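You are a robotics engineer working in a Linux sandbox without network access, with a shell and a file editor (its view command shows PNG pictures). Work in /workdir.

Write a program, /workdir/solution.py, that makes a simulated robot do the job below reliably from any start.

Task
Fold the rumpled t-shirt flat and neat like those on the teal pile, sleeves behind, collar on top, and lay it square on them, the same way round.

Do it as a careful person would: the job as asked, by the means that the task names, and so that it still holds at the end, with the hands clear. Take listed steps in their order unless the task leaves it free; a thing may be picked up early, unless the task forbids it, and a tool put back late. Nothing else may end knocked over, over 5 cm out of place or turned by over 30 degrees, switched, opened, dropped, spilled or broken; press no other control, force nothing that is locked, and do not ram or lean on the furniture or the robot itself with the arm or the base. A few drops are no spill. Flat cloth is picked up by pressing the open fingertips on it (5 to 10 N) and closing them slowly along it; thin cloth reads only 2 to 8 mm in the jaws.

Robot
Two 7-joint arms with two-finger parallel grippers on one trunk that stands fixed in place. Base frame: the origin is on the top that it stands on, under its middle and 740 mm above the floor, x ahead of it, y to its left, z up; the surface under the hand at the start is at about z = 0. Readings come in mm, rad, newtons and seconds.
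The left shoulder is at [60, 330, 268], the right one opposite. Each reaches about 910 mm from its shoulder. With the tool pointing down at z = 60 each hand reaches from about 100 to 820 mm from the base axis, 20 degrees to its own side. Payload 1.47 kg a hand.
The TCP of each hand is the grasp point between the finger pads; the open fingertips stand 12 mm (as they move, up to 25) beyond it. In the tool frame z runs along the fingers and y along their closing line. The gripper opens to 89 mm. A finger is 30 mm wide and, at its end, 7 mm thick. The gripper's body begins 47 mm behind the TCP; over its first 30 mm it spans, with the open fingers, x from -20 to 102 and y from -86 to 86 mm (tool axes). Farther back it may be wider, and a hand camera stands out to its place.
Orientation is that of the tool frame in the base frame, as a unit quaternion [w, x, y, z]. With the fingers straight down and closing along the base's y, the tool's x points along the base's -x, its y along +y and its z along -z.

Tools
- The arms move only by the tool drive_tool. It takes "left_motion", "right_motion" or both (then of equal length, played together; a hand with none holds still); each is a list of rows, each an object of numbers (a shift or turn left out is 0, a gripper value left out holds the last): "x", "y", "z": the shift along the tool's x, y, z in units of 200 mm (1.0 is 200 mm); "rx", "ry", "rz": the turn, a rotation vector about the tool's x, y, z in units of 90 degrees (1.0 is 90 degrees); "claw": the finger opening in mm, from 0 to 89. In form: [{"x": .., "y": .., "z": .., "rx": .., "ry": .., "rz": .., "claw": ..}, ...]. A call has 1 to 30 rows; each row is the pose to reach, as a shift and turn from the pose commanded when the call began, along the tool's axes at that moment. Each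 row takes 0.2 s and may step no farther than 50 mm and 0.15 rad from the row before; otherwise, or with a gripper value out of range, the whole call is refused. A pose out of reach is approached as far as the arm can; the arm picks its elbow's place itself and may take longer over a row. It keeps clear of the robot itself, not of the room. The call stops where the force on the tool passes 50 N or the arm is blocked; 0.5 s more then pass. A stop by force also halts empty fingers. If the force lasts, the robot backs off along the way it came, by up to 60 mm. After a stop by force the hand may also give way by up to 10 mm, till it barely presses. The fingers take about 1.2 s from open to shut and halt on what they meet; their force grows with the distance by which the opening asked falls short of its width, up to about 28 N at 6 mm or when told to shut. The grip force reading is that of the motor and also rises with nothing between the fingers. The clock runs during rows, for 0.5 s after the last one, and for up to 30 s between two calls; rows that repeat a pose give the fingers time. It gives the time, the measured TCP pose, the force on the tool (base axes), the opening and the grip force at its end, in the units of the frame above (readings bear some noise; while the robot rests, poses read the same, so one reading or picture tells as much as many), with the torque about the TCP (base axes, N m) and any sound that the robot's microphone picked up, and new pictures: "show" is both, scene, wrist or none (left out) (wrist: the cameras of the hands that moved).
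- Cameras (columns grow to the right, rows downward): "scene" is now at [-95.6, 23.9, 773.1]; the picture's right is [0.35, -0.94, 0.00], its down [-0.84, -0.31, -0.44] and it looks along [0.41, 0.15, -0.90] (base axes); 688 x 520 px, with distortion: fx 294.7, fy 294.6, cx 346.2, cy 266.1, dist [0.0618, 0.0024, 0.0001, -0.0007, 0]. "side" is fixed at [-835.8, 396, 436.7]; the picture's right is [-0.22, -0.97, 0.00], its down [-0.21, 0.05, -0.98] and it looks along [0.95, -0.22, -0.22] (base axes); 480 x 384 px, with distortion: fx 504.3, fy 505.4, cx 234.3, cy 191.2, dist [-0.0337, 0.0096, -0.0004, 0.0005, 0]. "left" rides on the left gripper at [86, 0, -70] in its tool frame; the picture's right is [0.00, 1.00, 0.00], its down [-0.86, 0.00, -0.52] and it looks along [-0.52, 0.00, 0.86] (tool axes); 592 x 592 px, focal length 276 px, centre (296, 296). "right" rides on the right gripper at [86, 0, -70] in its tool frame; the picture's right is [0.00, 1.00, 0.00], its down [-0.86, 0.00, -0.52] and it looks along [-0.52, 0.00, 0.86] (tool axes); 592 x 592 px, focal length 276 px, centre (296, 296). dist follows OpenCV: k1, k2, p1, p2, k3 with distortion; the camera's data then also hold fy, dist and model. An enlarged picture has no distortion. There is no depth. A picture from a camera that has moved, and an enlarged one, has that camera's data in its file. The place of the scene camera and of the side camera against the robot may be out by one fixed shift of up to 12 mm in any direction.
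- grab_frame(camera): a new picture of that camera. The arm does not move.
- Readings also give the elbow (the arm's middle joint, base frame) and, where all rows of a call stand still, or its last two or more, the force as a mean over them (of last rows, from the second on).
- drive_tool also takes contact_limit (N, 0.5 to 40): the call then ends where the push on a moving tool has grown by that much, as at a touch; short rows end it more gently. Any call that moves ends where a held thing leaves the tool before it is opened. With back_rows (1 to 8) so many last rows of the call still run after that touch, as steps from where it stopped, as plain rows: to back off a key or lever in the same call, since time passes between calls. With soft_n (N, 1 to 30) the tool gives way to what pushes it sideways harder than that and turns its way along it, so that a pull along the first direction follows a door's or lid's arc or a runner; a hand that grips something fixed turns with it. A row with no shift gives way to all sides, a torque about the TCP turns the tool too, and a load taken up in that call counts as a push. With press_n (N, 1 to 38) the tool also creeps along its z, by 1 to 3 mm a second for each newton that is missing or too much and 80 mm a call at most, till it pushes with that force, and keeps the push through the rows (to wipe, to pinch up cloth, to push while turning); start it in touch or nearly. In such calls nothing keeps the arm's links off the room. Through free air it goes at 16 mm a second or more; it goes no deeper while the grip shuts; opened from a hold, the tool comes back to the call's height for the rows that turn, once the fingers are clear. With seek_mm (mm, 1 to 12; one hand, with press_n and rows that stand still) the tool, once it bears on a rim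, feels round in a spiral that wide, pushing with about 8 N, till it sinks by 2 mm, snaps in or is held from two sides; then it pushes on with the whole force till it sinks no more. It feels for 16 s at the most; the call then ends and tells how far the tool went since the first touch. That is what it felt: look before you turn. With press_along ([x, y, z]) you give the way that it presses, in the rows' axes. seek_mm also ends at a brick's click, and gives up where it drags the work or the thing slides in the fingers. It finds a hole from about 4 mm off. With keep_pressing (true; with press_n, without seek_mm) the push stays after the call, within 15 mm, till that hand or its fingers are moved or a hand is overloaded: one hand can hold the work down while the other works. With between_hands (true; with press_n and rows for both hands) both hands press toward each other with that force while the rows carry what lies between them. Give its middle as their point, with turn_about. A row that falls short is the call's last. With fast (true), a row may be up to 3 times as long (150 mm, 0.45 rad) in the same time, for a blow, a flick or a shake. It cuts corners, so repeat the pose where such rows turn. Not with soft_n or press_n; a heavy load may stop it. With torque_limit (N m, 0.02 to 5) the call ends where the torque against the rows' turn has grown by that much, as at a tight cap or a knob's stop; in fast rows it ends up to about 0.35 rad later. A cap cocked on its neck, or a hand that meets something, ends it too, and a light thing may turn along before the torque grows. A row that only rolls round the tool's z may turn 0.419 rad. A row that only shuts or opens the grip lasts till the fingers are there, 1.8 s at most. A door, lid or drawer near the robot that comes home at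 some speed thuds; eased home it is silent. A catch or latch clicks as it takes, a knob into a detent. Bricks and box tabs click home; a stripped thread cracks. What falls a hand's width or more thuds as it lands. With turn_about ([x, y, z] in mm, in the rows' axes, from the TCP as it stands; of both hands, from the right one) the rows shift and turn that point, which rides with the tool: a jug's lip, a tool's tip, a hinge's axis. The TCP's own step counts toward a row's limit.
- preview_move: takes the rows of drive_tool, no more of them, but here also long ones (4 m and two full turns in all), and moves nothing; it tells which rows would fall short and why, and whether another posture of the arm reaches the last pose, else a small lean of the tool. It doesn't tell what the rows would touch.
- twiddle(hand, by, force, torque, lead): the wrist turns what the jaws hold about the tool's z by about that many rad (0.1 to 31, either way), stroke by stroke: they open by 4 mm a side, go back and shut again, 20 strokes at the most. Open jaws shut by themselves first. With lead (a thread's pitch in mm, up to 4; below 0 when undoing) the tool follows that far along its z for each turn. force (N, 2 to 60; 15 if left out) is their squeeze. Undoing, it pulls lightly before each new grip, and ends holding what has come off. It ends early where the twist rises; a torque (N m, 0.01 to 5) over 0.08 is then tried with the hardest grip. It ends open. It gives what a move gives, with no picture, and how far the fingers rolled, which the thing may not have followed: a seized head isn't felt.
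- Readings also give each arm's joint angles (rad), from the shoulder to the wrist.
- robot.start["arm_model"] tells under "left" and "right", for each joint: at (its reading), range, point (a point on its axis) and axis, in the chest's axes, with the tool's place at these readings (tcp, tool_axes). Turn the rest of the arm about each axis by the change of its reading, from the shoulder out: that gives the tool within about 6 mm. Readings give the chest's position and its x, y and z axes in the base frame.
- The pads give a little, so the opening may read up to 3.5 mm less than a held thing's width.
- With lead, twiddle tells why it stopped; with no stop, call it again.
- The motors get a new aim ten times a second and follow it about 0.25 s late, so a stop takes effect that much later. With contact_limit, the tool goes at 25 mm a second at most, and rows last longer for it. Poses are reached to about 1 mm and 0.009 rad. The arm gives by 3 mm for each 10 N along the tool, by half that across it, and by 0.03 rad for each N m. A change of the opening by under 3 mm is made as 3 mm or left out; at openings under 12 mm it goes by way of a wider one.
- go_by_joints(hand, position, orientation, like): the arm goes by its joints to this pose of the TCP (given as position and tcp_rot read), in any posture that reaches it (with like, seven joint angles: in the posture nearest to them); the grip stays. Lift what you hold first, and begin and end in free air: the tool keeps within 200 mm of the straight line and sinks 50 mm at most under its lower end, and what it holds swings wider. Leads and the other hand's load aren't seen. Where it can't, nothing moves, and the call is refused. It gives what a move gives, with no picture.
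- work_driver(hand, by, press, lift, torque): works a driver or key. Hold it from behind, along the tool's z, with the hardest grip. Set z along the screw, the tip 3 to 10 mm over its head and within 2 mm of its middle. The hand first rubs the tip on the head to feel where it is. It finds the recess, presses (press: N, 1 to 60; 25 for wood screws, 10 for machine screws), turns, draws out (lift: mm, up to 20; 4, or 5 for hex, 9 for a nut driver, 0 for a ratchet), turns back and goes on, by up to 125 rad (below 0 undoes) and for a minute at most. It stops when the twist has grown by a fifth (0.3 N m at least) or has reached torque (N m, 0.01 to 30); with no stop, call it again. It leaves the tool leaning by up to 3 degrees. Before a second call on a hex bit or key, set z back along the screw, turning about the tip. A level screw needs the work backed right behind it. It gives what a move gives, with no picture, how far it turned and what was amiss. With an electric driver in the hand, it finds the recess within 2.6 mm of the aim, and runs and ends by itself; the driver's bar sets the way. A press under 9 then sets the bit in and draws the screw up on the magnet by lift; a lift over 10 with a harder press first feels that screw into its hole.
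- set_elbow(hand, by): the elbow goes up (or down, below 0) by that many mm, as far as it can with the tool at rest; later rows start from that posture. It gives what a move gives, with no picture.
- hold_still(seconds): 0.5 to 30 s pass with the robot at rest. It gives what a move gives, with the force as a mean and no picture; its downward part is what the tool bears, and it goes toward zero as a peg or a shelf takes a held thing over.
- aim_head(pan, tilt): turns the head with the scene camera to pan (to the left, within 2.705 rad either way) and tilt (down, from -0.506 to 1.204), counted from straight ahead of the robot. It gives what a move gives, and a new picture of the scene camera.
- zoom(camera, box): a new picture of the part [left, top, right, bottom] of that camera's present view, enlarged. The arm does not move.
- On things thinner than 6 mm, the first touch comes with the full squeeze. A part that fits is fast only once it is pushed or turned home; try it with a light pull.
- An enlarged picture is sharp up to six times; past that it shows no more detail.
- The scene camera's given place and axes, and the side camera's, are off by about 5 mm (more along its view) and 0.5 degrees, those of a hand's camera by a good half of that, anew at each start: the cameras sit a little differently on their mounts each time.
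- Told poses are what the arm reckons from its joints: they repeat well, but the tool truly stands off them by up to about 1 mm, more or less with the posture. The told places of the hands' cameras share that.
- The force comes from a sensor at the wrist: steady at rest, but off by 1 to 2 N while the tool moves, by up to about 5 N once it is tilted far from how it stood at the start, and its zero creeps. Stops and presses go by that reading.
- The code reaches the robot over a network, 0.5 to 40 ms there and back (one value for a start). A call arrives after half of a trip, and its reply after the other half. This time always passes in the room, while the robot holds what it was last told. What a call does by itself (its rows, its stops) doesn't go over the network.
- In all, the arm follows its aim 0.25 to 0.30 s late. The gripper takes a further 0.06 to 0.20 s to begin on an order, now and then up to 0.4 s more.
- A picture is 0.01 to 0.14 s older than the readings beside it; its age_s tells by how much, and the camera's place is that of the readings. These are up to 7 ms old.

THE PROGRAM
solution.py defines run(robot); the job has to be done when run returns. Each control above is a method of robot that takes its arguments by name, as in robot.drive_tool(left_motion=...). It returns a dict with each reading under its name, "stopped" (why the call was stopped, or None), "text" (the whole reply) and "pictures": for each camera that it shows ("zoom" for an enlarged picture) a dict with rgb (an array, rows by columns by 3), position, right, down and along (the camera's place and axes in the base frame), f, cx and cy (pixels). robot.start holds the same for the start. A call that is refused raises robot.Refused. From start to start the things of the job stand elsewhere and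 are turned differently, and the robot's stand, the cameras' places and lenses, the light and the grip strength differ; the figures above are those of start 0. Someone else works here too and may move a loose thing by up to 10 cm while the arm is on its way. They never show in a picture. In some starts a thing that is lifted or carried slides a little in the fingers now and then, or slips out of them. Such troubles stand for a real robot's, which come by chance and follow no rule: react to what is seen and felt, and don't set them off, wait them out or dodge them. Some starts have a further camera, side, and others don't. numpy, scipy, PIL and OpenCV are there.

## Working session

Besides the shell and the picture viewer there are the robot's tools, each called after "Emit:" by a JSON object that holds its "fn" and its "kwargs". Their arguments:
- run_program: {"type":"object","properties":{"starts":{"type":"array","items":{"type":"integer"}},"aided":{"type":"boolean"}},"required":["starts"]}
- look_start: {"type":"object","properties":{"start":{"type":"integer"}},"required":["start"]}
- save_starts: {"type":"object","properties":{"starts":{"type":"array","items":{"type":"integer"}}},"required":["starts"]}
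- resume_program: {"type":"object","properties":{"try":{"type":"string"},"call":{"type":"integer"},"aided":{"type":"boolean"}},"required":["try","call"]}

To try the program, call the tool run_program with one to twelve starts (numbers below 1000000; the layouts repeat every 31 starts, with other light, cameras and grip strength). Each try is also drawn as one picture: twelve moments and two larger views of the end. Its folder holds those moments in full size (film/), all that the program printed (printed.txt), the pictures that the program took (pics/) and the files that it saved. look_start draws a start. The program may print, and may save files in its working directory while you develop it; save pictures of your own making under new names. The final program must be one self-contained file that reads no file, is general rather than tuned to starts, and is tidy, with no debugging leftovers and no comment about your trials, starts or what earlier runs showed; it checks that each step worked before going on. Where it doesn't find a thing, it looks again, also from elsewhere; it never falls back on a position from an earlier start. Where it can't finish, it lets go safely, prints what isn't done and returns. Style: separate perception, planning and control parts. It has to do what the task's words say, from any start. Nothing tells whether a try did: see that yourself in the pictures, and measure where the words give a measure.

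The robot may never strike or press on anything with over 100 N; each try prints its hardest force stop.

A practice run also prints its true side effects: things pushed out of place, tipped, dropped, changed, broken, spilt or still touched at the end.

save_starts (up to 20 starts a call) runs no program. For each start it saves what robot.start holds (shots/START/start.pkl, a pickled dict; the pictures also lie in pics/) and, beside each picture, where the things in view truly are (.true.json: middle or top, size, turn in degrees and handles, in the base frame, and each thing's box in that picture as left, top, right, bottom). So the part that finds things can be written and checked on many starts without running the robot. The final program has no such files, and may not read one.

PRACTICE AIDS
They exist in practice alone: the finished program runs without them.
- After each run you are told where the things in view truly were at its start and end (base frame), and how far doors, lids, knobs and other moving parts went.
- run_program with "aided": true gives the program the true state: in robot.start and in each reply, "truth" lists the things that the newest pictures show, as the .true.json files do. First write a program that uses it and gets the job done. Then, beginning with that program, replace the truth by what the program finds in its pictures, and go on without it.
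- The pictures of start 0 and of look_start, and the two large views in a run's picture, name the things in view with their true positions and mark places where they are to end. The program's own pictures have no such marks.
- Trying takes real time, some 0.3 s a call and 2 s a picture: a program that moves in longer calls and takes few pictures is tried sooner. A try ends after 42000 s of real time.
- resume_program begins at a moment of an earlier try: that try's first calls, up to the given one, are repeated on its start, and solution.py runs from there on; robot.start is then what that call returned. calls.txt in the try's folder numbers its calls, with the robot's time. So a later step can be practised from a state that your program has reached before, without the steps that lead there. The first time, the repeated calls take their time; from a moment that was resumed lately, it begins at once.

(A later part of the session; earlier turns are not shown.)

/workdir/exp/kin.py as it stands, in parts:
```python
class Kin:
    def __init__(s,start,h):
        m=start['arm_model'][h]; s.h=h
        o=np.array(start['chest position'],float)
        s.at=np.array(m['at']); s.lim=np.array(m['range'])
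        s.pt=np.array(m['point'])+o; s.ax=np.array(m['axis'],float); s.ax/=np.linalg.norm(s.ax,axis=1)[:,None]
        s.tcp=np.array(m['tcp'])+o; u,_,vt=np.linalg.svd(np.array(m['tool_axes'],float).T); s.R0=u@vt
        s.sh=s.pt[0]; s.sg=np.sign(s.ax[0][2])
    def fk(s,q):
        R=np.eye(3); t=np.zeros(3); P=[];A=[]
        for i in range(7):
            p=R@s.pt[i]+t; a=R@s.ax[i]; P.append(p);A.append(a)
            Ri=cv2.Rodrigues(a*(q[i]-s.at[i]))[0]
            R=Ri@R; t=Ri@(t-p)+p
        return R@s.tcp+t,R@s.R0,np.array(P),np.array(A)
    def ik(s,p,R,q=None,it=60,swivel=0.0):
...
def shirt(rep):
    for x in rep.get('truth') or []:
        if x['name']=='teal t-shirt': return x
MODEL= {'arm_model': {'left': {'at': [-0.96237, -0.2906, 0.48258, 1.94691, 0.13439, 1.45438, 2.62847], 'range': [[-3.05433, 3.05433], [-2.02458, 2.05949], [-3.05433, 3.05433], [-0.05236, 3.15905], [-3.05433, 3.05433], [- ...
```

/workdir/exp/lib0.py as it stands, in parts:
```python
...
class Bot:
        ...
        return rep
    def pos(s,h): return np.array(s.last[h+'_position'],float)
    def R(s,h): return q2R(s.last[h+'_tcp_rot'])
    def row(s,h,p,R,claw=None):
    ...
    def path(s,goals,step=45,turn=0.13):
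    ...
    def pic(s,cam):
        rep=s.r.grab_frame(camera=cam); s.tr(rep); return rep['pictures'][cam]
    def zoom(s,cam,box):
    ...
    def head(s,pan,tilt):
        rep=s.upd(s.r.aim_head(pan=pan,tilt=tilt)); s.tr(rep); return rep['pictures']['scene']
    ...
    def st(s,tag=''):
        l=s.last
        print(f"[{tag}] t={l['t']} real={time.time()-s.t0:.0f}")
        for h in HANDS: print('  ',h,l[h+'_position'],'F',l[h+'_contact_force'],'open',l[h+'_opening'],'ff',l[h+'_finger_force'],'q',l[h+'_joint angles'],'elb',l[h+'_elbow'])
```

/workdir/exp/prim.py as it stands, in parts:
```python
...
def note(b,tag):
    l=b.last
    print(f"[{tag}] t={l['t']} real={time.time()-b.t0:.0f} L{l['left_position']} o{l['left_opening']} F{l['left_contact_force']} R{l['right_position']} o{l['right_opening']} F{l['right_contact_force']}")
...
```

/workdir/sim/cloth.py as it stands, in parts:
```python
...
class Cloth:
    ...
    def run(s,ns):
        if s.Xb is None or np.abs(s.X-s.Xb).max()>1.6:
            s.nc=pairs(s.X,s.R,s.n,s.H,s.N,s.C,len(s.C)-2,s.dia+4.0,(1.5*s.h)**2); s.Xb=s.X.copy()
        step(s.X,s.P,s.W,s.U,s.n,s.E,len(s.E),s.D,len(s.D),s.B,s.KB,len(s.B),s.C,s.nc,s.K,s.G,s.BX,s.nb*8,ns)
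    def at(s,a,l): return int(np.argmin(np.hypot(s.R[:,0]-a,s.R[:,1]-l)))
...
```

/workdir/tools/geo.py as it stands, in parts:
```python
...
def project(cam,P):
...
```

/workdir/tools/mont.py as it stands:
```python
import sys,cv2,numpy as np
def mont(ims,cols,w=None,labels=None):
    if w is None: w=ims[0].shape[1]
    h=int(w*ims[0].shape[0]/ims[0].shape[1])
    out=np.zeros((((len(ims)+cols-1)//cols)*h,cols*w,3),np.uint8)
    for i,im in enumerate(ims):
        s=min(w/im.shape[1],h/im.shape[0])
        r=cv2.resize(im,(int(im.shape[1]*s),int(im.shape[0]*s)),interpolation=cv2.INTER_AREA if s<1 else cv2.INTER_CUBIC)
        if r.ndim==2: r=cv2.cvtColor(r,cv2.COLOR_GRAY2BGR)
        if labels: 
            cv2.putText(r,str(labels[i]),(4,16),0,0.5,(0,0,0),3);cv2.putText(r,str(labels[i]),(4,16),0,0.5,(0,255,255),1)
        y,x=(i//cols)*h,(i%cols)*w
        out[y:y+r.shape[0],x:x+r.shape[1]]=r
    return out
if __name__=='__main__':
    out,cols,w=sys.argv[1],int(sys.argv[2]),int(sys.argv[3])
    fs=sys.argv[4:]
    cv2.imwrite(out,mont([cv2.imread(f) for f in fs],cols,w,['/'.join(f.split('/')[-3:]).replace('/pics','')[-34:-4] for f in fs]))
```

View /workdir/view/a.png

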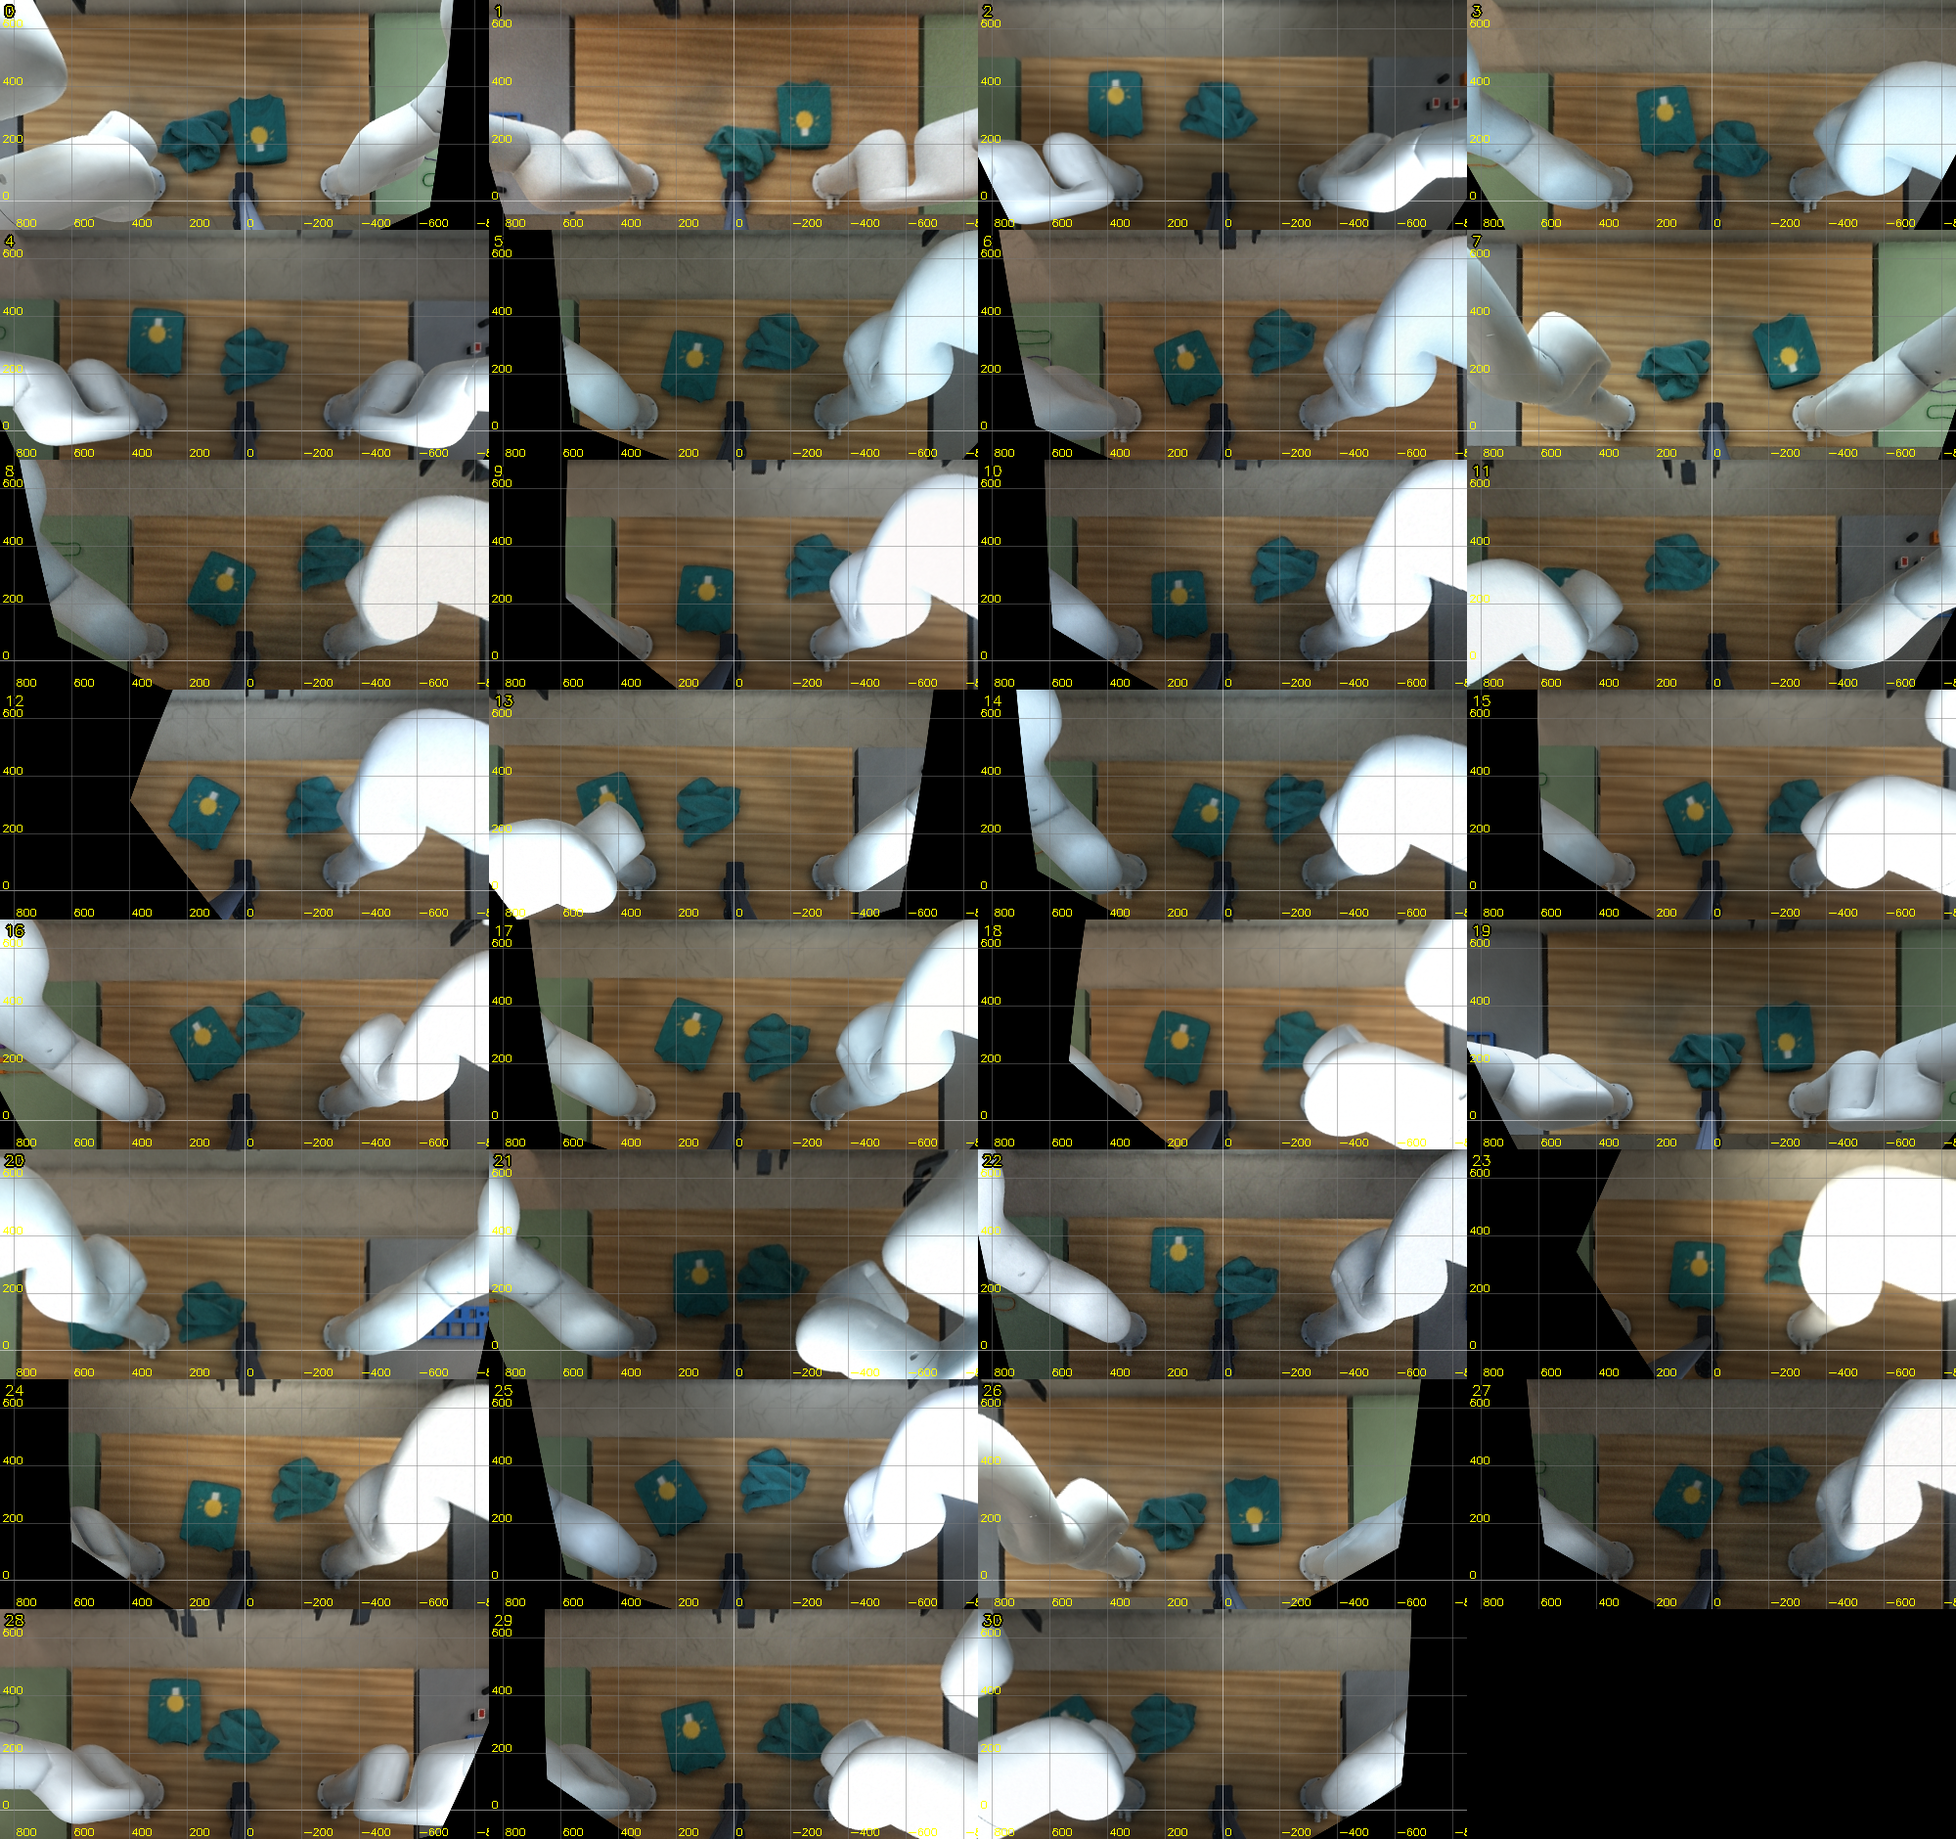

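```bash
cd /workdir/sim && cat > mock.py <<'E'
"""Local stand-in for the robot: own cloth model, own kinematics, crude pictures."""
import numpy as np, cv2, pickle, json, sys, os, copy
from scipy.spatial.transform import Rotation as Rot
sys.path[:0]=['/workdir/sim','/workdir/tools']
from cloth import Cloth
from geo import project
from mont import mont
_g={}; exec(open('/workdir/exp/lib0.py').read(),_g); exec(open('/workdir/exp/kin.py').read(),_g)
Kin,q2R,R2q,Rz,Ry,V=[_g[k] for k in('Kin','q2R','R2q','Rz','Ry','V')]
HANDS=('left','right')
EDGE={**{i:500 for i in range(31)},**{i:650 for i in(0,1,7,19,26)},**{i:450 for i in(3,4,5,6,12,14,18,22)},21:480,20:400}
YMID={**{i:-150 for i in range(31)},0:180,1:0,2:100,3:-50,4:50,7:60,8:-200,9:-200,11:190,13:190,15:-200,18:-170,19:-60,20:180,22:-100,23:-200,26:170,28:10,30:190,5:-90,6:-100,10:-100,12:-150,14:-150,16:-100,17:-100,21:-120,24:-100,25:-100,27:-150,29:-120}
class Refused(Exception): pass
def tipz(w): return np.interp(w,[0,40,60,89],[25,24,21,12])
def rv(R): return cv2.Rodrigues(R)[0].ravel()
def vr(w): return cv2.Rodrigues(np.asarray(w,float))[0]
def segdist(a,b,c,d):
    t=np.linspace(0,1,9)[:,None]; return np.linalg.norm((a+(b-a)*t)[:,None]-(c+(d-c)*t)[None],axis=2).min()
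class Hand: pass
class Mock:
    Refused=Refused
    def __init__(s,start=0,film=None,aided=False,state=None,slips=0,**ck):
        s.rng=np.random.default_rng(start); L=s.L=start%31; s.aided=aided; s.slips=slips
        st=pickle.load(open(f'/workdir/shots/{L}/start.pkl','rb')); s.st=st
        tr=json.load(open(f'/workdir/shots/{L}/pics/000_scene.true.json'))['things']
        for c in ('left','right','side'):
            f=f'/workdir/shots/{L}/pics/000_{c}.true.json'
            if os.path.exists(f): tr+=json.load(open(f))['things']
        pl=[t for t in tr if t['name'].startswith('folded')]; pl=max(pl,key=lambda t:t['centre'][2]) if pl else dict(centre=[130,500,31],yaw=90)
        s.pile=V(*pl['centre'][:2],0); s.pileR=Rz(pl['yaw']); s.sh0=[t for t in tr if t['name']=='teal t-shirt'][0]
        s.edge=EDGE[L]; s.ymid=YMID[L]; s.c=Cloth(**ck); s.c.K[10]=s.edge; s.t=0.; s.still=0; s.head=list(st['head pan, tilt']); s.h={}; s.warned=set()
        for h in HANDS:
            H=s.h[h]=Hand(); H.k=Kin(st,h); H.q=np.array(st[h+'_joint angles']); H.p,H.R=H.k.fk(H.q)[:2]; H.cp,H.cR=H.p.copy(),H.R.copy()
            H.w=H.wt=88.8; H.weff=88.8; H.held=None; H.trap=None; H.wstop=0; H.F=np.zeros(3); H.press=False; H.lift=0.; H.name=h
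        s.film=[]; s.filmdt=film; s.nextf=0; s.tag=''; s.calls=0; s.lost=None
        if state is None: s.crumple()
        else: s.c.X[:]=state(s.c) if callable(state) else state; s.c.P[:]=s.c.X
        s.t=0.; s.start=s.reply(cams=('scene','left','right')); s.start['arm_model']=st['arm_model']
    def crumple(s):
        c=s.c; f=f'/workdir/sim/cache/cr{int(s.rng.integers(12))}_{c.n}.npy'; os.makedirs('/workdir/sim/cache',exist_ok=True)
        if not os.path.exists(f):
            e=c.K[10]; c.K[10]=1e4; i=c.at(s.rng.uniform(-120,120),s.rng.uniform(60,330)); c.W[i]=0
            if s.rng.random()<.5: c.X[:,0]*=-1; c.P[:]=c.X
            for u,n in((V(0,0,250),170),(V(*s.rng.normal(0,40,2),-250),150)):
                c.U[i,:3]=u*c.dt
                for k in range(n): c.run(20)
            c.W[:]=1
            for k in range(200): c.run(20)
            np.save(f,c.X); c.K[10]=e
        X=np.load(f); X[:,:2]-=X[:,:2].mean(0); X[:,:3]=X[:,:3]@Rz(s.rng.uniform(0,360)).T; X[:,:2]+=s.sh0['centre'][:2]
        for k in range(60):
            d=(X[:,:3]-s.pile)@s.pileR
            if not((abs(d[:,0])<98)&(abs(d[:,1])<118)).any() and X[:,0].max()<s.edge: break
            X[:,1]+=4*np.sign(s.sh0['centre'][1]-s.pile[1]); X[:,0]-=4*(X[:,0].max()>=s.edge)
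        c.X[:]=X; c.P[:]=X
    def warn(s,key,msg):
        if (key,s.calls) not in s.warned: s.warned.add((key,s.calls)); print(f'   MOCK t={s.t:.1f} {msg}')
    def ground(s,p):
        d=(p-s.pile)@s.pileR
        return 42. if abs(d[0])<97 and abs(d[1])<117 else (0. if p[0]<s.edge else -500.)
    def box(s,k,c0,c1,R,half,mu,r):
        B=s.c.BX[8*k:8*k+8]; B[0,:3]=c0; B[1:4,:3]=R.T; B[4,:3]=half; B[5,:3]=(c1-c0)/20; B[6,:3]=[(np.linalg.norm(half)+r+1)**2,mu,r]
    def tick(s,goal):
        c=s.c; X=c.X[:,:3]; k=1; act=False; s.box(0,s.pile+V(0,0,10),s.pile+V(0,0,10),s.pileR,V(89,109,26),0.6,8.0)
        for h,H in s.h.items():
            p0,R0,w0,e0=H.p,H.R,H.w,H.weff; gp,gR=goal.get(h,(H.cp,H.cR))
            H.w=w0+np.clip(max(H.wt,H.wstop)-w0,-.75,.75)
            H.ap=getattr(H,'ap',p0); H.ap=H.ap+(gp-H.ap)*0.09; H.R=R0@vr(rv(R0.T@gR)*0.09); H.p=H.ap.copy(); R=H.R
            tips=[H.p+R@V(x,y*(H.w/2+3.5),tipz(H.w)) for x in(-15,15) for y in(-1,1)]
            gap=min(t[2]-s.ground(t)-3 for t in tips)
            if H.press: H.lift+=np.clip(-gap-H.lift,-.25,5)
            else: H.lift=max(0,-gap) if H.lift>=0 else min(H.lift,-gap) if False else max(0,-gap)
            H.p=H.p+V(0,0,H.lift); H.F=V(0,0,7. if H.press else max(0,-gap)*3.3); gap+=H.lift
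            if H.F[2]>25: s.warn(h+'F',f'{h} presses {H.F[2]:.0f} N')
            if np.abs(X-H.p).max(1).min()>110 and H.held is None: H.weff=H.w; H.trap=None; continue
            if np.abs(H.p-p0).max()>.01 or np.abs(R-R0).max()>1e-4 or H.w!=w0: act=True
            Lc=(X-p0)@R0; tz=tipz(w0)
            if H.held is not None:
                if H.w>=H.wa and H.w>w0 or (H.w==H.wt and H.w>12 and H.w>H.wstop+1): s.drop(H)
                else:
                    f=np.clip(H.w/H.wa,.55,1); H.weff=H.wa*f; c.U[H.held,:3]=((H.loc*[1,f,1])@R.T+H.p-X[H.held])/20
            else:
                H.weff=H.w; closing=H.w<w0 and H.wt<20
                if H.trap is not None and (gap>5 or not closing): c.W[H.trap]=1; H.trap=None
                if gap<5 and H.trap is None and (closing or H.w==w0):
                    H.trap=np.nonzero((abs(Lc[:,0])<17)&(abs(abs(Lc[:,1])-w0/2-3.5)<5)&(Lc[:,2]>tz-14)&(Lc[:,2]<tz+25)&(c.W>0))[0]; c.W[H.trap]=0; H.ts=np.sign(Lc[H.trap,1])
                if H.trap is not None:
                    u=(H.p-p0)+H.ts[:,None]*R[:,1]*(H.w-w0)/2; u[:,2]=0; c.U[H.trap,:3]=u/20
                if closing:
                    m=(abs(Lc[:,0])<17)&(abs(Lc[:,1])<w0/2+1)&(Lc[:,2]>-28)&(Lc[:,2]<tz+1+3*(gap<5))
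                    if gap<5: c.P[m&(c.W>0),2]-=np.maximum(0,1-(Lc[m&(c.W>0),1]/(w0/2))**2).astype(np.float32)*0.03
                    if m.sum()>1:
                        q=Lc[m][:,[0,2]]; col=(np.linalg.norm(q[:,None]-q[None],axis=2)<3.6).sum(1); n=np.percentile(col,90)
                        if H.w<=n*5.0+5:
                            if H.trap is not None: c.W[H.trap]=1; m[H.trap]=True; H.trap=None
                            H.held=np.nonzero(m)[0]; H.loc=Lc[H.held]; H.wa=H.w; H.wstop=min(1.3+0.13*m.sum(),H.w); c.W[H.held]=0; c.U[H.held]=0
            for y in(-1,1):
                cut=0 if gap>14 else 0
                top=-30; a=p0+R0@V(0,y*(e0/2+3.5),(tz+top)/2); b=H.p+R@V(0,y*(H.weff/2+3.5),(tipz(H.w)+top)/2)
                s.box(k,a,b,R,V(14,2.5,(tipz(H.w)-top)/2-1),0.4,3.2); k+=1
            s.box(k,p0+R0@V(0,0,-100),H.p+R@V(0,0,-100),R,V(16,50,55),0.3,6.); k+=1
        c.nb=k; A,B=s.h['left'],s.h['right']
        if A.held is not None and B.held is not None and round(s.t*100)%5==0: s.tension=s.pull(A,B)
        if A.held is not None and B.held is not None:
            T=getattr(s,'tension',0); u=(B.p-A.p)/np.linalg.norm(B.p-A.p); A.F=A.F+u*T; B.F=B.F-u*T
            if T>24: s.warn('slip','overstretched, slips'); s.drop(A); s.lost='left'; s.tension=0
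        else: s.tension=0
        for H in (A,B):
            if H.held is not None and H.p[2]>120 and s.slips and s.rng.random()<s.slips*0.01: s.warn('slip',H.name+' slips by chance'); s.drop(H); s.lost=H.name
        if act or s.still<25:
            X0=X.copy(); c.run(20); s.still=0 if act or np.percentile(np.abs(X-X0).max(1),99)>0.04 else s.still+1
        s.t+=0.01
        if s.filmdt and s.t>=s.nextf and s.still<25: s.nextf=s.t+s.filmdt; s.shot()
    def pull(s,A,B):
        c=s.c; best=0
        a,b=c.R[A.held,:2][:,None],c.R[B.held,:2][None]; g=np.linalg.norm(a-b,axis=2)
        for sx in(-1,1):
            pit=np.array([163*sx,247.])
            for u,v in((a,b),(b,a)):
                via=(u[...,0]*sx>170)&((pit-u)[...,0]*(v-u)[...,1]*sx>(pit-u)[...,1]*(v-u)[...,0]*sx)&(v[...,1]<240)
                g=np.where(via,np.linalg.norm(u-pit,axis=2)+np.linalg.norm(v-pit,axis=2),g)
        d=np.linalg.norm(c.X[A.held,:3][:,None]-c.X[B.held,:3][None],axis=2)
        return max(0,np.percentile(d-g,97))*0.8
    def drop(s,H): s.c.W[H.held]=1; H.held=None; H.wstop=0; s.still=0
    def links(s,H):
        p,R,P,A=H.k.fk(H.q); w=H.p-H.R[:,2]*150
        return [(V(*P[0][:2],0),P[0],55),(P[0],P[2],48),(P[2],P[3],48),(P[3],P[4],42),(P[4],P[6],42),(w,H.p-H.R[:,2]*95,42),(H.p+H.R@V(0,-35,-75),H.p+H.R@V(0,35,-75),28),(H.p+H.R@V(60,0,-100),H.p+H.R@V(88,0,-80),16),(H.p+H.R@V(-45,0,-130),H.p+H.R@V(-45,0,-100),20)]
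    def check(s):
        Ls={h:s.links(H) for h,H in s.h.items()}
        d=min(segdist(a[0],a[1],b[0],b[1])-a[2]-b[2] for a in Ls['left'] for b in Ls['right'])
        if d<5: s.warn('arms',f'arms too near {d:.0f}')
        for h,H in s.h.items():
            x=min(l[1][0] for l in Ls[h][1:3])
            if s.edge<600 and x<-85: s.warn(h+'elbow',f'{h} elbow back {x:.0f}')
            d=min(segdist(a[0],a[1],V(0,0,0),V(-30,0,760))-a[2]-25 for a in Ls[h][2:])
            if d<5: s.warn(h+'pole',f'{h} near pole {d:.0f}')
            d=min(segdist(a[0],a[1],*Ls[h][0][:2])-a[2]-55 for a in Ls[h][4:])
            if d<5: s.warn(h+'base',f'{h} near own base {d:.0f}')
            for l in Ls[h][4:]:
                for e in l[:2]:
                    if e[2]-l[2]<s.ground(e): s.warn(h+'low',f'{h} body on ground at {e.round()}')
                    if s.edge>600 and e[0]+l[2]>(590 if e[2]<330 else 640): s.warn(h+'wall',f'{h} at wall {e.round()}')
    def solve(s,H,p,R,note=None):
        q,e=H.k.ik(p,R,H.q,it=25,swivel=H.q[2]*0.9)
        if e>2 and note is not None: note.append(f'{H.name} hand out of reach by {e:.0f}'); s.warn(H.name+'reach',f'{H.name} out of reach {e:.0f} at {p.round()} q={q.round(2)}')
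        H.q=q; return (p,R) if e<=2 else H.k.fk(q)[:2]
    def glide(s,goal,n):
        a={h:(s.h[h].cp,s.h[h].cR,rv(s.h[h].cR.T@goal[h][1])) for h in goal}
        for i in range(1,n+1):
            for h in goal: s.h[h].cp=a[h][0]+(goal[h][0]-a[h][0])*i/n; s.h[h].cR=a[h][1]@vr(a[h][2]*i/n)
            s.tick({})
    def drive_tool(s,left_motion=None,right_motion=None,show='none',press_n=None,contact_limit=None,fast=False):
        s.calls+=1; M={h:m for h,m in zip(HANDS,(left_motion,right_motion)) if m}; n={len(m) for m in M.values()}
        if len(n)!=1 or not 0<min(n)<=30: raise Refused('row counts')
        json.dumps(M); G={}; note=[]; stopped=None; s.lost=None; f=3 if fast else 1
        for h,m in M.items():
            H=s.h[h]; G[h]=[]; pp,pR=H.cp,H.cR
            for i,r in enumerate(m):
                p=H.cp+H.cR@V(*[r.get(k,0) for k in'xyz'])*200; R=H.cR@vr(V(*[r.get(k,0) for k in('rx','ry','rz')])*np.pi/2); w=rv(pR.T@R)
                roll=np.linalg.norm(p-pp)<.5 and np.hypot(w[0],w[1])<.005
                if np.linalg.norm(p-pp)>50.01*f or np.linalg.norm(w)>(0.419 if roll else 0.1501)*f or not 0<=r.get('claw',0)<=89: raise Refused(f'row {i+1} steps farther than a row can')
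                G[h].append((p,R,r.get('claw'),np.linalg.norm(p-pp)<.01 and np.linalg.norm(w)<1e-4,np.linalg.norm(p-pp))); pp,pR=p,R
            H.press=bool(press_n)
        for i in range(min(n)):
            goal={}; k=20; F0={h:s.h[h].F.copy() for h in G}
            for h in G:
                H=s.h[h]; p,R,cl,only,d=G[h][i]; q0=H.q; goal[h]=s.solve(H,p,R,note); k=max(k,int(np.abs(H.q-q0).max()/0.012),int(d/.25) if contact_limit else 0)
                if cl is not None:
                    H.wt=cl
                    if only: k=max(k,min(180,int(abs(max(cl,H.wstop)-H.w)/.75)+15))
            s.glide(goal,k); s.check()
            if s.lost: stopped=f'stopped in row {i+1} ({s.lost} hand): the held thing left the tool'; break
            if contact_limit and any(np.linalg.norm(s.h[h].F)>contact_limit for h in G): stopped='stopped: contact limit'; break
        for _ in range(50): s.tick({})
        for h in G:
            H=s.h[h]
            if H.press: H.press=False; H.cp=H.p-V(0,0,2); H.ap=H.cp.copy()
        r=s.reply(cams={'scene':['scene'],'wrist':list(M),'both':['scene',*M]}.get(show,())); r['stopped']=stopped; r['text']='\n'.join(note); return r
    def go_by_joints(s,hand,position,orientation,like=None):
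        s.calls+=1; H=s.h[hand]; q,e=H.k.ik(V(*position),q2R(orientation),like,swivel=like[2] if like else 0)
        if e>2: raise Refused('no posture')
        q0=H.q; n=int(np.abs(q-q0).max()/0.22)+2
        for i in range(1,n+1): H.q=q0+(q-q0)*i/n; s.glide({hand:H.k.fk(H.q)[:2]},20); s.check()
        for _ in range(50): s.tick({})
        return s.reply()
    def hold_still(s,seconds):
        for _ in range(int(seconds*100)): s.tick({})
        return s.reply()
    def aim_head(s,pan,tilt):
        if abs(pan)>2.705 or not -.506<=tilt<=1.204: raise Refused('head')
        s.head=[pan,tilt]; s.hold_still(0.7); return s.reply(cams=['scene'])
    def grab_frame(s,camera): return s.reply(cams=[camera])
    def zoom(s,camera,box):
        c=s.cam(camera); k=688/(box[2]-box[0]); c.pop('dist',None); c.update(f=c['f']*k,cx=(c['cx']-box[0])*k,cy=(c['cy']-box[1])*k,size=(688,int((box[3]-box[1])*k))); c.pop('fy',None)
        r=s.reply(); r['pictures']={'zoom':s.render(c)}; return r
    def cam(s,n):
        if n=='scene':
            c={k:v for k,v in s.st['pictures']['scene'].items() if k!='rgb'}; R=Rz(np.degrees(s.head[0]))@Ry(np.degrees(s.head[1]))
            c.update(position=V(-150,0,874)+V(0,0,0)+R@V(112.6,0,6.4),right=-R[:,1],down=-R[:,2],along=R[:,0],size=(688,520)); c.pop('dist',None); c['dist']=[0,0,0,0,0]; return c
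        H=s.h[n]; a=np.radians(31.2)
        return dict(position=H.p+H.R@V(86,0,-70),right=H.R[:,1],down=H.R@V(-np.cos(a),0,-np.sin(a)),along=H.R@V(-np.sin(a),0,np.cos(a)),f=276.,cx=296.,cy=296.,size=(592,592),own=n)
    def reply(s,cams=()):
        r={'stopped':None,'text':'','t':round(s.t,1),'chest position':s.st['chest position'],'chest axes':s.st['chest axes'],'head pan, tilt':list(s.head)}
        for h,H in s.h.items():
            r.update({h+'_position':H.p.round(1).tolist(),h+'_tcp_rot':R2q(H.R),h+'_contact_force':(H.F+s.rng.normal(0,.25,3)).round(1).tolist(),h+'_opening':round(float(H.w),1),h+'_finger_force':0.,h+'_joint angles':H.q.round(3).tolist(),h+'_elbow':H.k.fk(H.q)[2][3].round(1).tolist()})
        r['pictures']={n:s.render(s.cam(n)) for n in cams}
        if s.aided and cams: r['truth']=[s.truth()]
        return r
    def pt(s,a,l): return s.c.X[s.c.at(a,l),:3].astype(float)
    def truth(s):
        X=s.c.X[:,:3]
        return dict(name='teal t-shirt',centre=X.mean(0).round().tolist(),own_corners=[s.pt(*p).round().tolist() for p in((-160,0),(160,0),(263,297),(-263,297))],neck=s.pt(0,397).round().tolist(),top_z=round(float(X[:,2].max())),lies_open=0)
    def render(s,cam,debug=False):
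        W,Hh=cam.pop('size'); own=cam.pop('own',None); c=s.c; o=np.array(cam['position'],float); al=np.array(cam['along'])
        u,v=np.meshgrid((np.arange(0,W,2,dtype=np.float32)+1-cam['cx'])/cam['f'],(np.arange(0,Hh,2,dtype=np.float32)+1-cam['cy'])/cam['f'])
        d=[u*cam['right'][i]+v*cam['down'][i]+al[i] for i in range(3)]; t=np.where(d[2]<-1e-3,-o[2]/np.minimum(d[2],-1e-3),1e5); x,y=o[0]+t*d[0],o[1]+t*d[1]
        im=np.empty(u.shape+(3,),np.uint8); im[:]=(128,124,112); on=(x<s.edge)&(x>s.edge-700); im[on&(y>s.ymid)]=(95,120,85); im[on&(y<=s.ymid)]=(110,110,110)
        m=on&(abs(y-s.ymid)<600); im[m]=(1+.08*np.sin(x[m]/9))[:,None]*[150,110,60]; im=cv2.resize(im,(W,Hh))
        X=c.X[:,:3].astype(float); T=c.tri; N=np.cross(X[T[:,1]]-X[T[:,0]],X[T[:,2]]-X[T[:,0]]); N/=np.linalg.norm(N,axis=1)[:,None]+1e-9; ctr=X[T].mean(1)
        front=((o-ctr)*N).sum(1)>0; N*=np.where(front,1,-1)[:,None]; r=c.R[T].mean(1); col=np.tile(V(22,112,115),(len(T),1))
        if debug: col[~front]=(60,90,170); col[abs(r[:,0])>165]+=(110,30,0); col[r[:,1]<10]=(240,240,240); col[(r[:,1]>375)&(abs(r[:,0])<60)]=(230,60,60)
        col[front&(np.hypot(r[:,0],r[:,1]-272)<29)]=(215,175,45); col[front&(abs(r[:,0])<12)&(abs(r[:,1]-230)<14)]=(205,205,200)
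        col*=(0.72+0.28*(N@V(-.4,.3,.87)))[:,None]
        if debug: col*=(0.75+0.25*np.clip(ctr[:,2]/30,0,1.3))[:,None]
        polys=[X[T]]; cols=[col]; dep=[(ctr-o)@al]
        def quads(Q,colr,bias=0):
            Q=np.array(Q,float)
            for ix in([0,1,2],[0,2,3]): polys.append(Q[:,ix]); cols.append(np.broadcast_to(np.array(colr,float),(len(Q),3))); dep.append((Q.mean(1)-o)@al+bias)
        def cuboid(p,R,h,colr):
            sg=np.array([(-1,-1),(1,-1),(1,1),(-1,1)]); quads([(np.insert(sg,k,e,axis=1)*h)@R.T+p for k in range(3) for e in(-1,1)],colr)
        gx,gy=np.meshgrid(np.linspace(-94.5,94.5,22),np.linspace(-114.5,114.5,26),indexing='ij'); gy=gy-np.clip(1-(gx/56)**2,0,1)*15*(gy>100)*(gy-100)/14.5-np.clip(abs(gx)-56,0,99)*.36*(gy>100)*(gy-100)/14.5
        for z in(8,20,31,42):
            G=np.stack([-gx,-gy,np.full_like(gx,z)],-1)*[-1,-1,1]@s.pileR.T+s.pile; Q=np.stack([G[:-1,:-1],G[1:,:-1],G[1:,1:],G[:-1,1:]],2).reshape(-1,4,3); l=(Q.mean(1)-s.pile)@s.pileR
            cc=np.tile(V(20,100,103)*(1 if z==42 else .6),(len(Q),1)); cc[np.hypot(l[:,0],l[:,1]+25)<29]=(200,165,40); cc[(abs(l[:,0])<12)&(abs(l[:,1]+67)<14)]=(195,195,190)
            k=(z==42)|(abs(l[:,0])>75)|(abs(l[:,1])>85); quads(Q[k],cc[k],6)
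        balls=[]
        for h,H in s.h.items():
            for y in(-1,1):
                cuboid(H.p+H.R@V(0,y*(H.w/2+3.5),(tipz(H.w)-25)/2),H.R,V(13,3.5,(tipz(H.w)+25)/2),(25,25,25))
                balls+=[(H.p+H.R@(V(0,y*(H.w/2+9),-20)*(1-f)+V(0,y*35,-55)*f),10,(25,25,25)) for f in np.linspace(0,1,5)]
            if own==h: cuboid(H.p+H.R@V(0,0,-75),H.R,V(20,55,20),(170,165,160))
            for i,(a,b,r) in enumerate(s.links(H)):
                if (own==h and i>4) or (debug and i<5): continue
                balls+=[(a+(b-a)*f,r*(.4 if debug else 1),(25,25,25) if i>6 else (215,215,220)) for f in np.linspace(0,1,int(np.linalg.norm(b-a)/18)+2)]
        balls+=[(V(-30*f,0,700*f),18,(50,55,70)) for f in np.linspace(0,1,40)]*(not debug)+[(V(x,0,70),30,(25,25,30)) for x in(0,25,50)]
        Pq=np.concatenate(polys); cols=np.clip(np.concatenate(cols),0,255).tolist(); dep=np.concatenate(dep); uv=project(cam,Pq)-.5; ok=(((Pq-o)@al).min(1)>15)&(abs(uv).max((1,2))<4000); uv=np.round(np.clip(uv,-5000,5000)*8).astype(np.int32)
        bp=np.array([b[0] for b in balls]); bd=(bp-o)@al; bu=project(cam,bp); n=len(dep); ok=np.r_[ok,(bd>np.array([b[1] for b in balls])*1.2)&(abs(bu).max(1)<3000)]; alld=np.r_[dep,bd]
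        for i in np.argsort(-alld):
            if not ok[i]: continue
            if i<n: cv2.fillConvexPoly(im,uv[i],cols[i],8,3)
            else: b=balls[i-n]; cv2.circle(im,(int(bu[i-n][0]),int(bu[i-n][1])),int(cam['f']*b[1]/bd[i-n]),b[2],-1)
        cam={k:(np.asarray(v).tolist() if isinstance(v,np.ndarray) else v) for k,v in cam.items()}; cam['rgb']=im
        if not debug: cam['rgb']=cv2.add(cv2.GaussianBlur(im,(3,3),0.6),s.rng.integers(0,5,im.shape,dtype=np.uint8))
        return cam
    def view(s,eye,at,f=520,size=(400,330)):
        al=(at-eye)/np.linalg.norm(at-eye); r=np.cross(al,V(0,0,1)); r/=np.linalg.norm(r)
        return s.render(dict(position=eye,right=r,down=np.cross(al,r),along=al,f=f,cx=size[0]/2,cy=size[1]/2,size=size),True)['rgb'][...,::-1].copy()
    def shot(s,tag=None,top=False):
        X=s.c.X[:,:3]; m=(X.min(0)+X.max(0)).astype(float)/2; e=max(330,np.ptp(X,axis=0).max()*1.15)
        s.film.append((s.view(m+(V(-1,0,1500) if top else V(*getattr(s,'eye',(-900,-800,800)))),m,f=330*1480/e),f'{s.t:.1f} {tag or s.tag}'))
    def save(s,path,cols=5,w=400): cv2.imwrite(path,mont([f[0] for f in s.film],cols,w,[f[1] for f in s.film]))
    def score(s):
        X=s.c.X[:,:3].astype(float); d=(X-s.pile)@s.pileR; lo,hi=d.min(0),d.max(0); n=(s.pt(0,397)-s.pile)@s.pileR
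        return dict(x=(round(lo[0]+94.5),round(hi[0]-94.5)),y=(round(lo[1]+114.5),round(hi[1]-114.5)),z=(round(lo[2]),round(hi[2])),neck=n.round().tolist())
E
cat > t0.py <<'E'
import time; from mock import *
t=time.time(); m=Mock(5); print(time.time()-t)
ims=[m.start['pictures'][c]['rgb'][...,::-1] for c in('scene','left','right')]+[m.st['pictures'][c]['rgb'][...,::-1] for c in('scene','left','right')]
cv2.imwrite('/workdir/view/a.png',mont(ims,3,600)); print(m.start['pictures']['scene']['position'],m.st['pictures']['scene']['position'])
import pickle
A=[];B=[]
for i in range(31):
    s=pickle.load(open(f'/workdir/shots/{i}/start.pkl','rb')); h=s['head pan, tilt']; R=Rz(np.degrees(h[0])); A.append(np.c_[np.eye(3),R[:,:1],R@Ry(np.degrees(h[1]))]); B.append(s['pictures']['scene']['position'])
x,res=np.linalg.lstsq(np.vstack(A),np.hstack(B),rcond=None)[:2]; print(x.round(1),res)
E
python t0.py
```

```text
2.1818065643310547
[-93.72025212067415, -18.96333476329693, 778.1214209883425] [-91.4 -23.1 776.1]
[-1.600e+02 -0.000e+00  8.572e+02 -2.000e-01  1.058e+02 -0.000e+00
  2.510e+01] [0.25854637]
```

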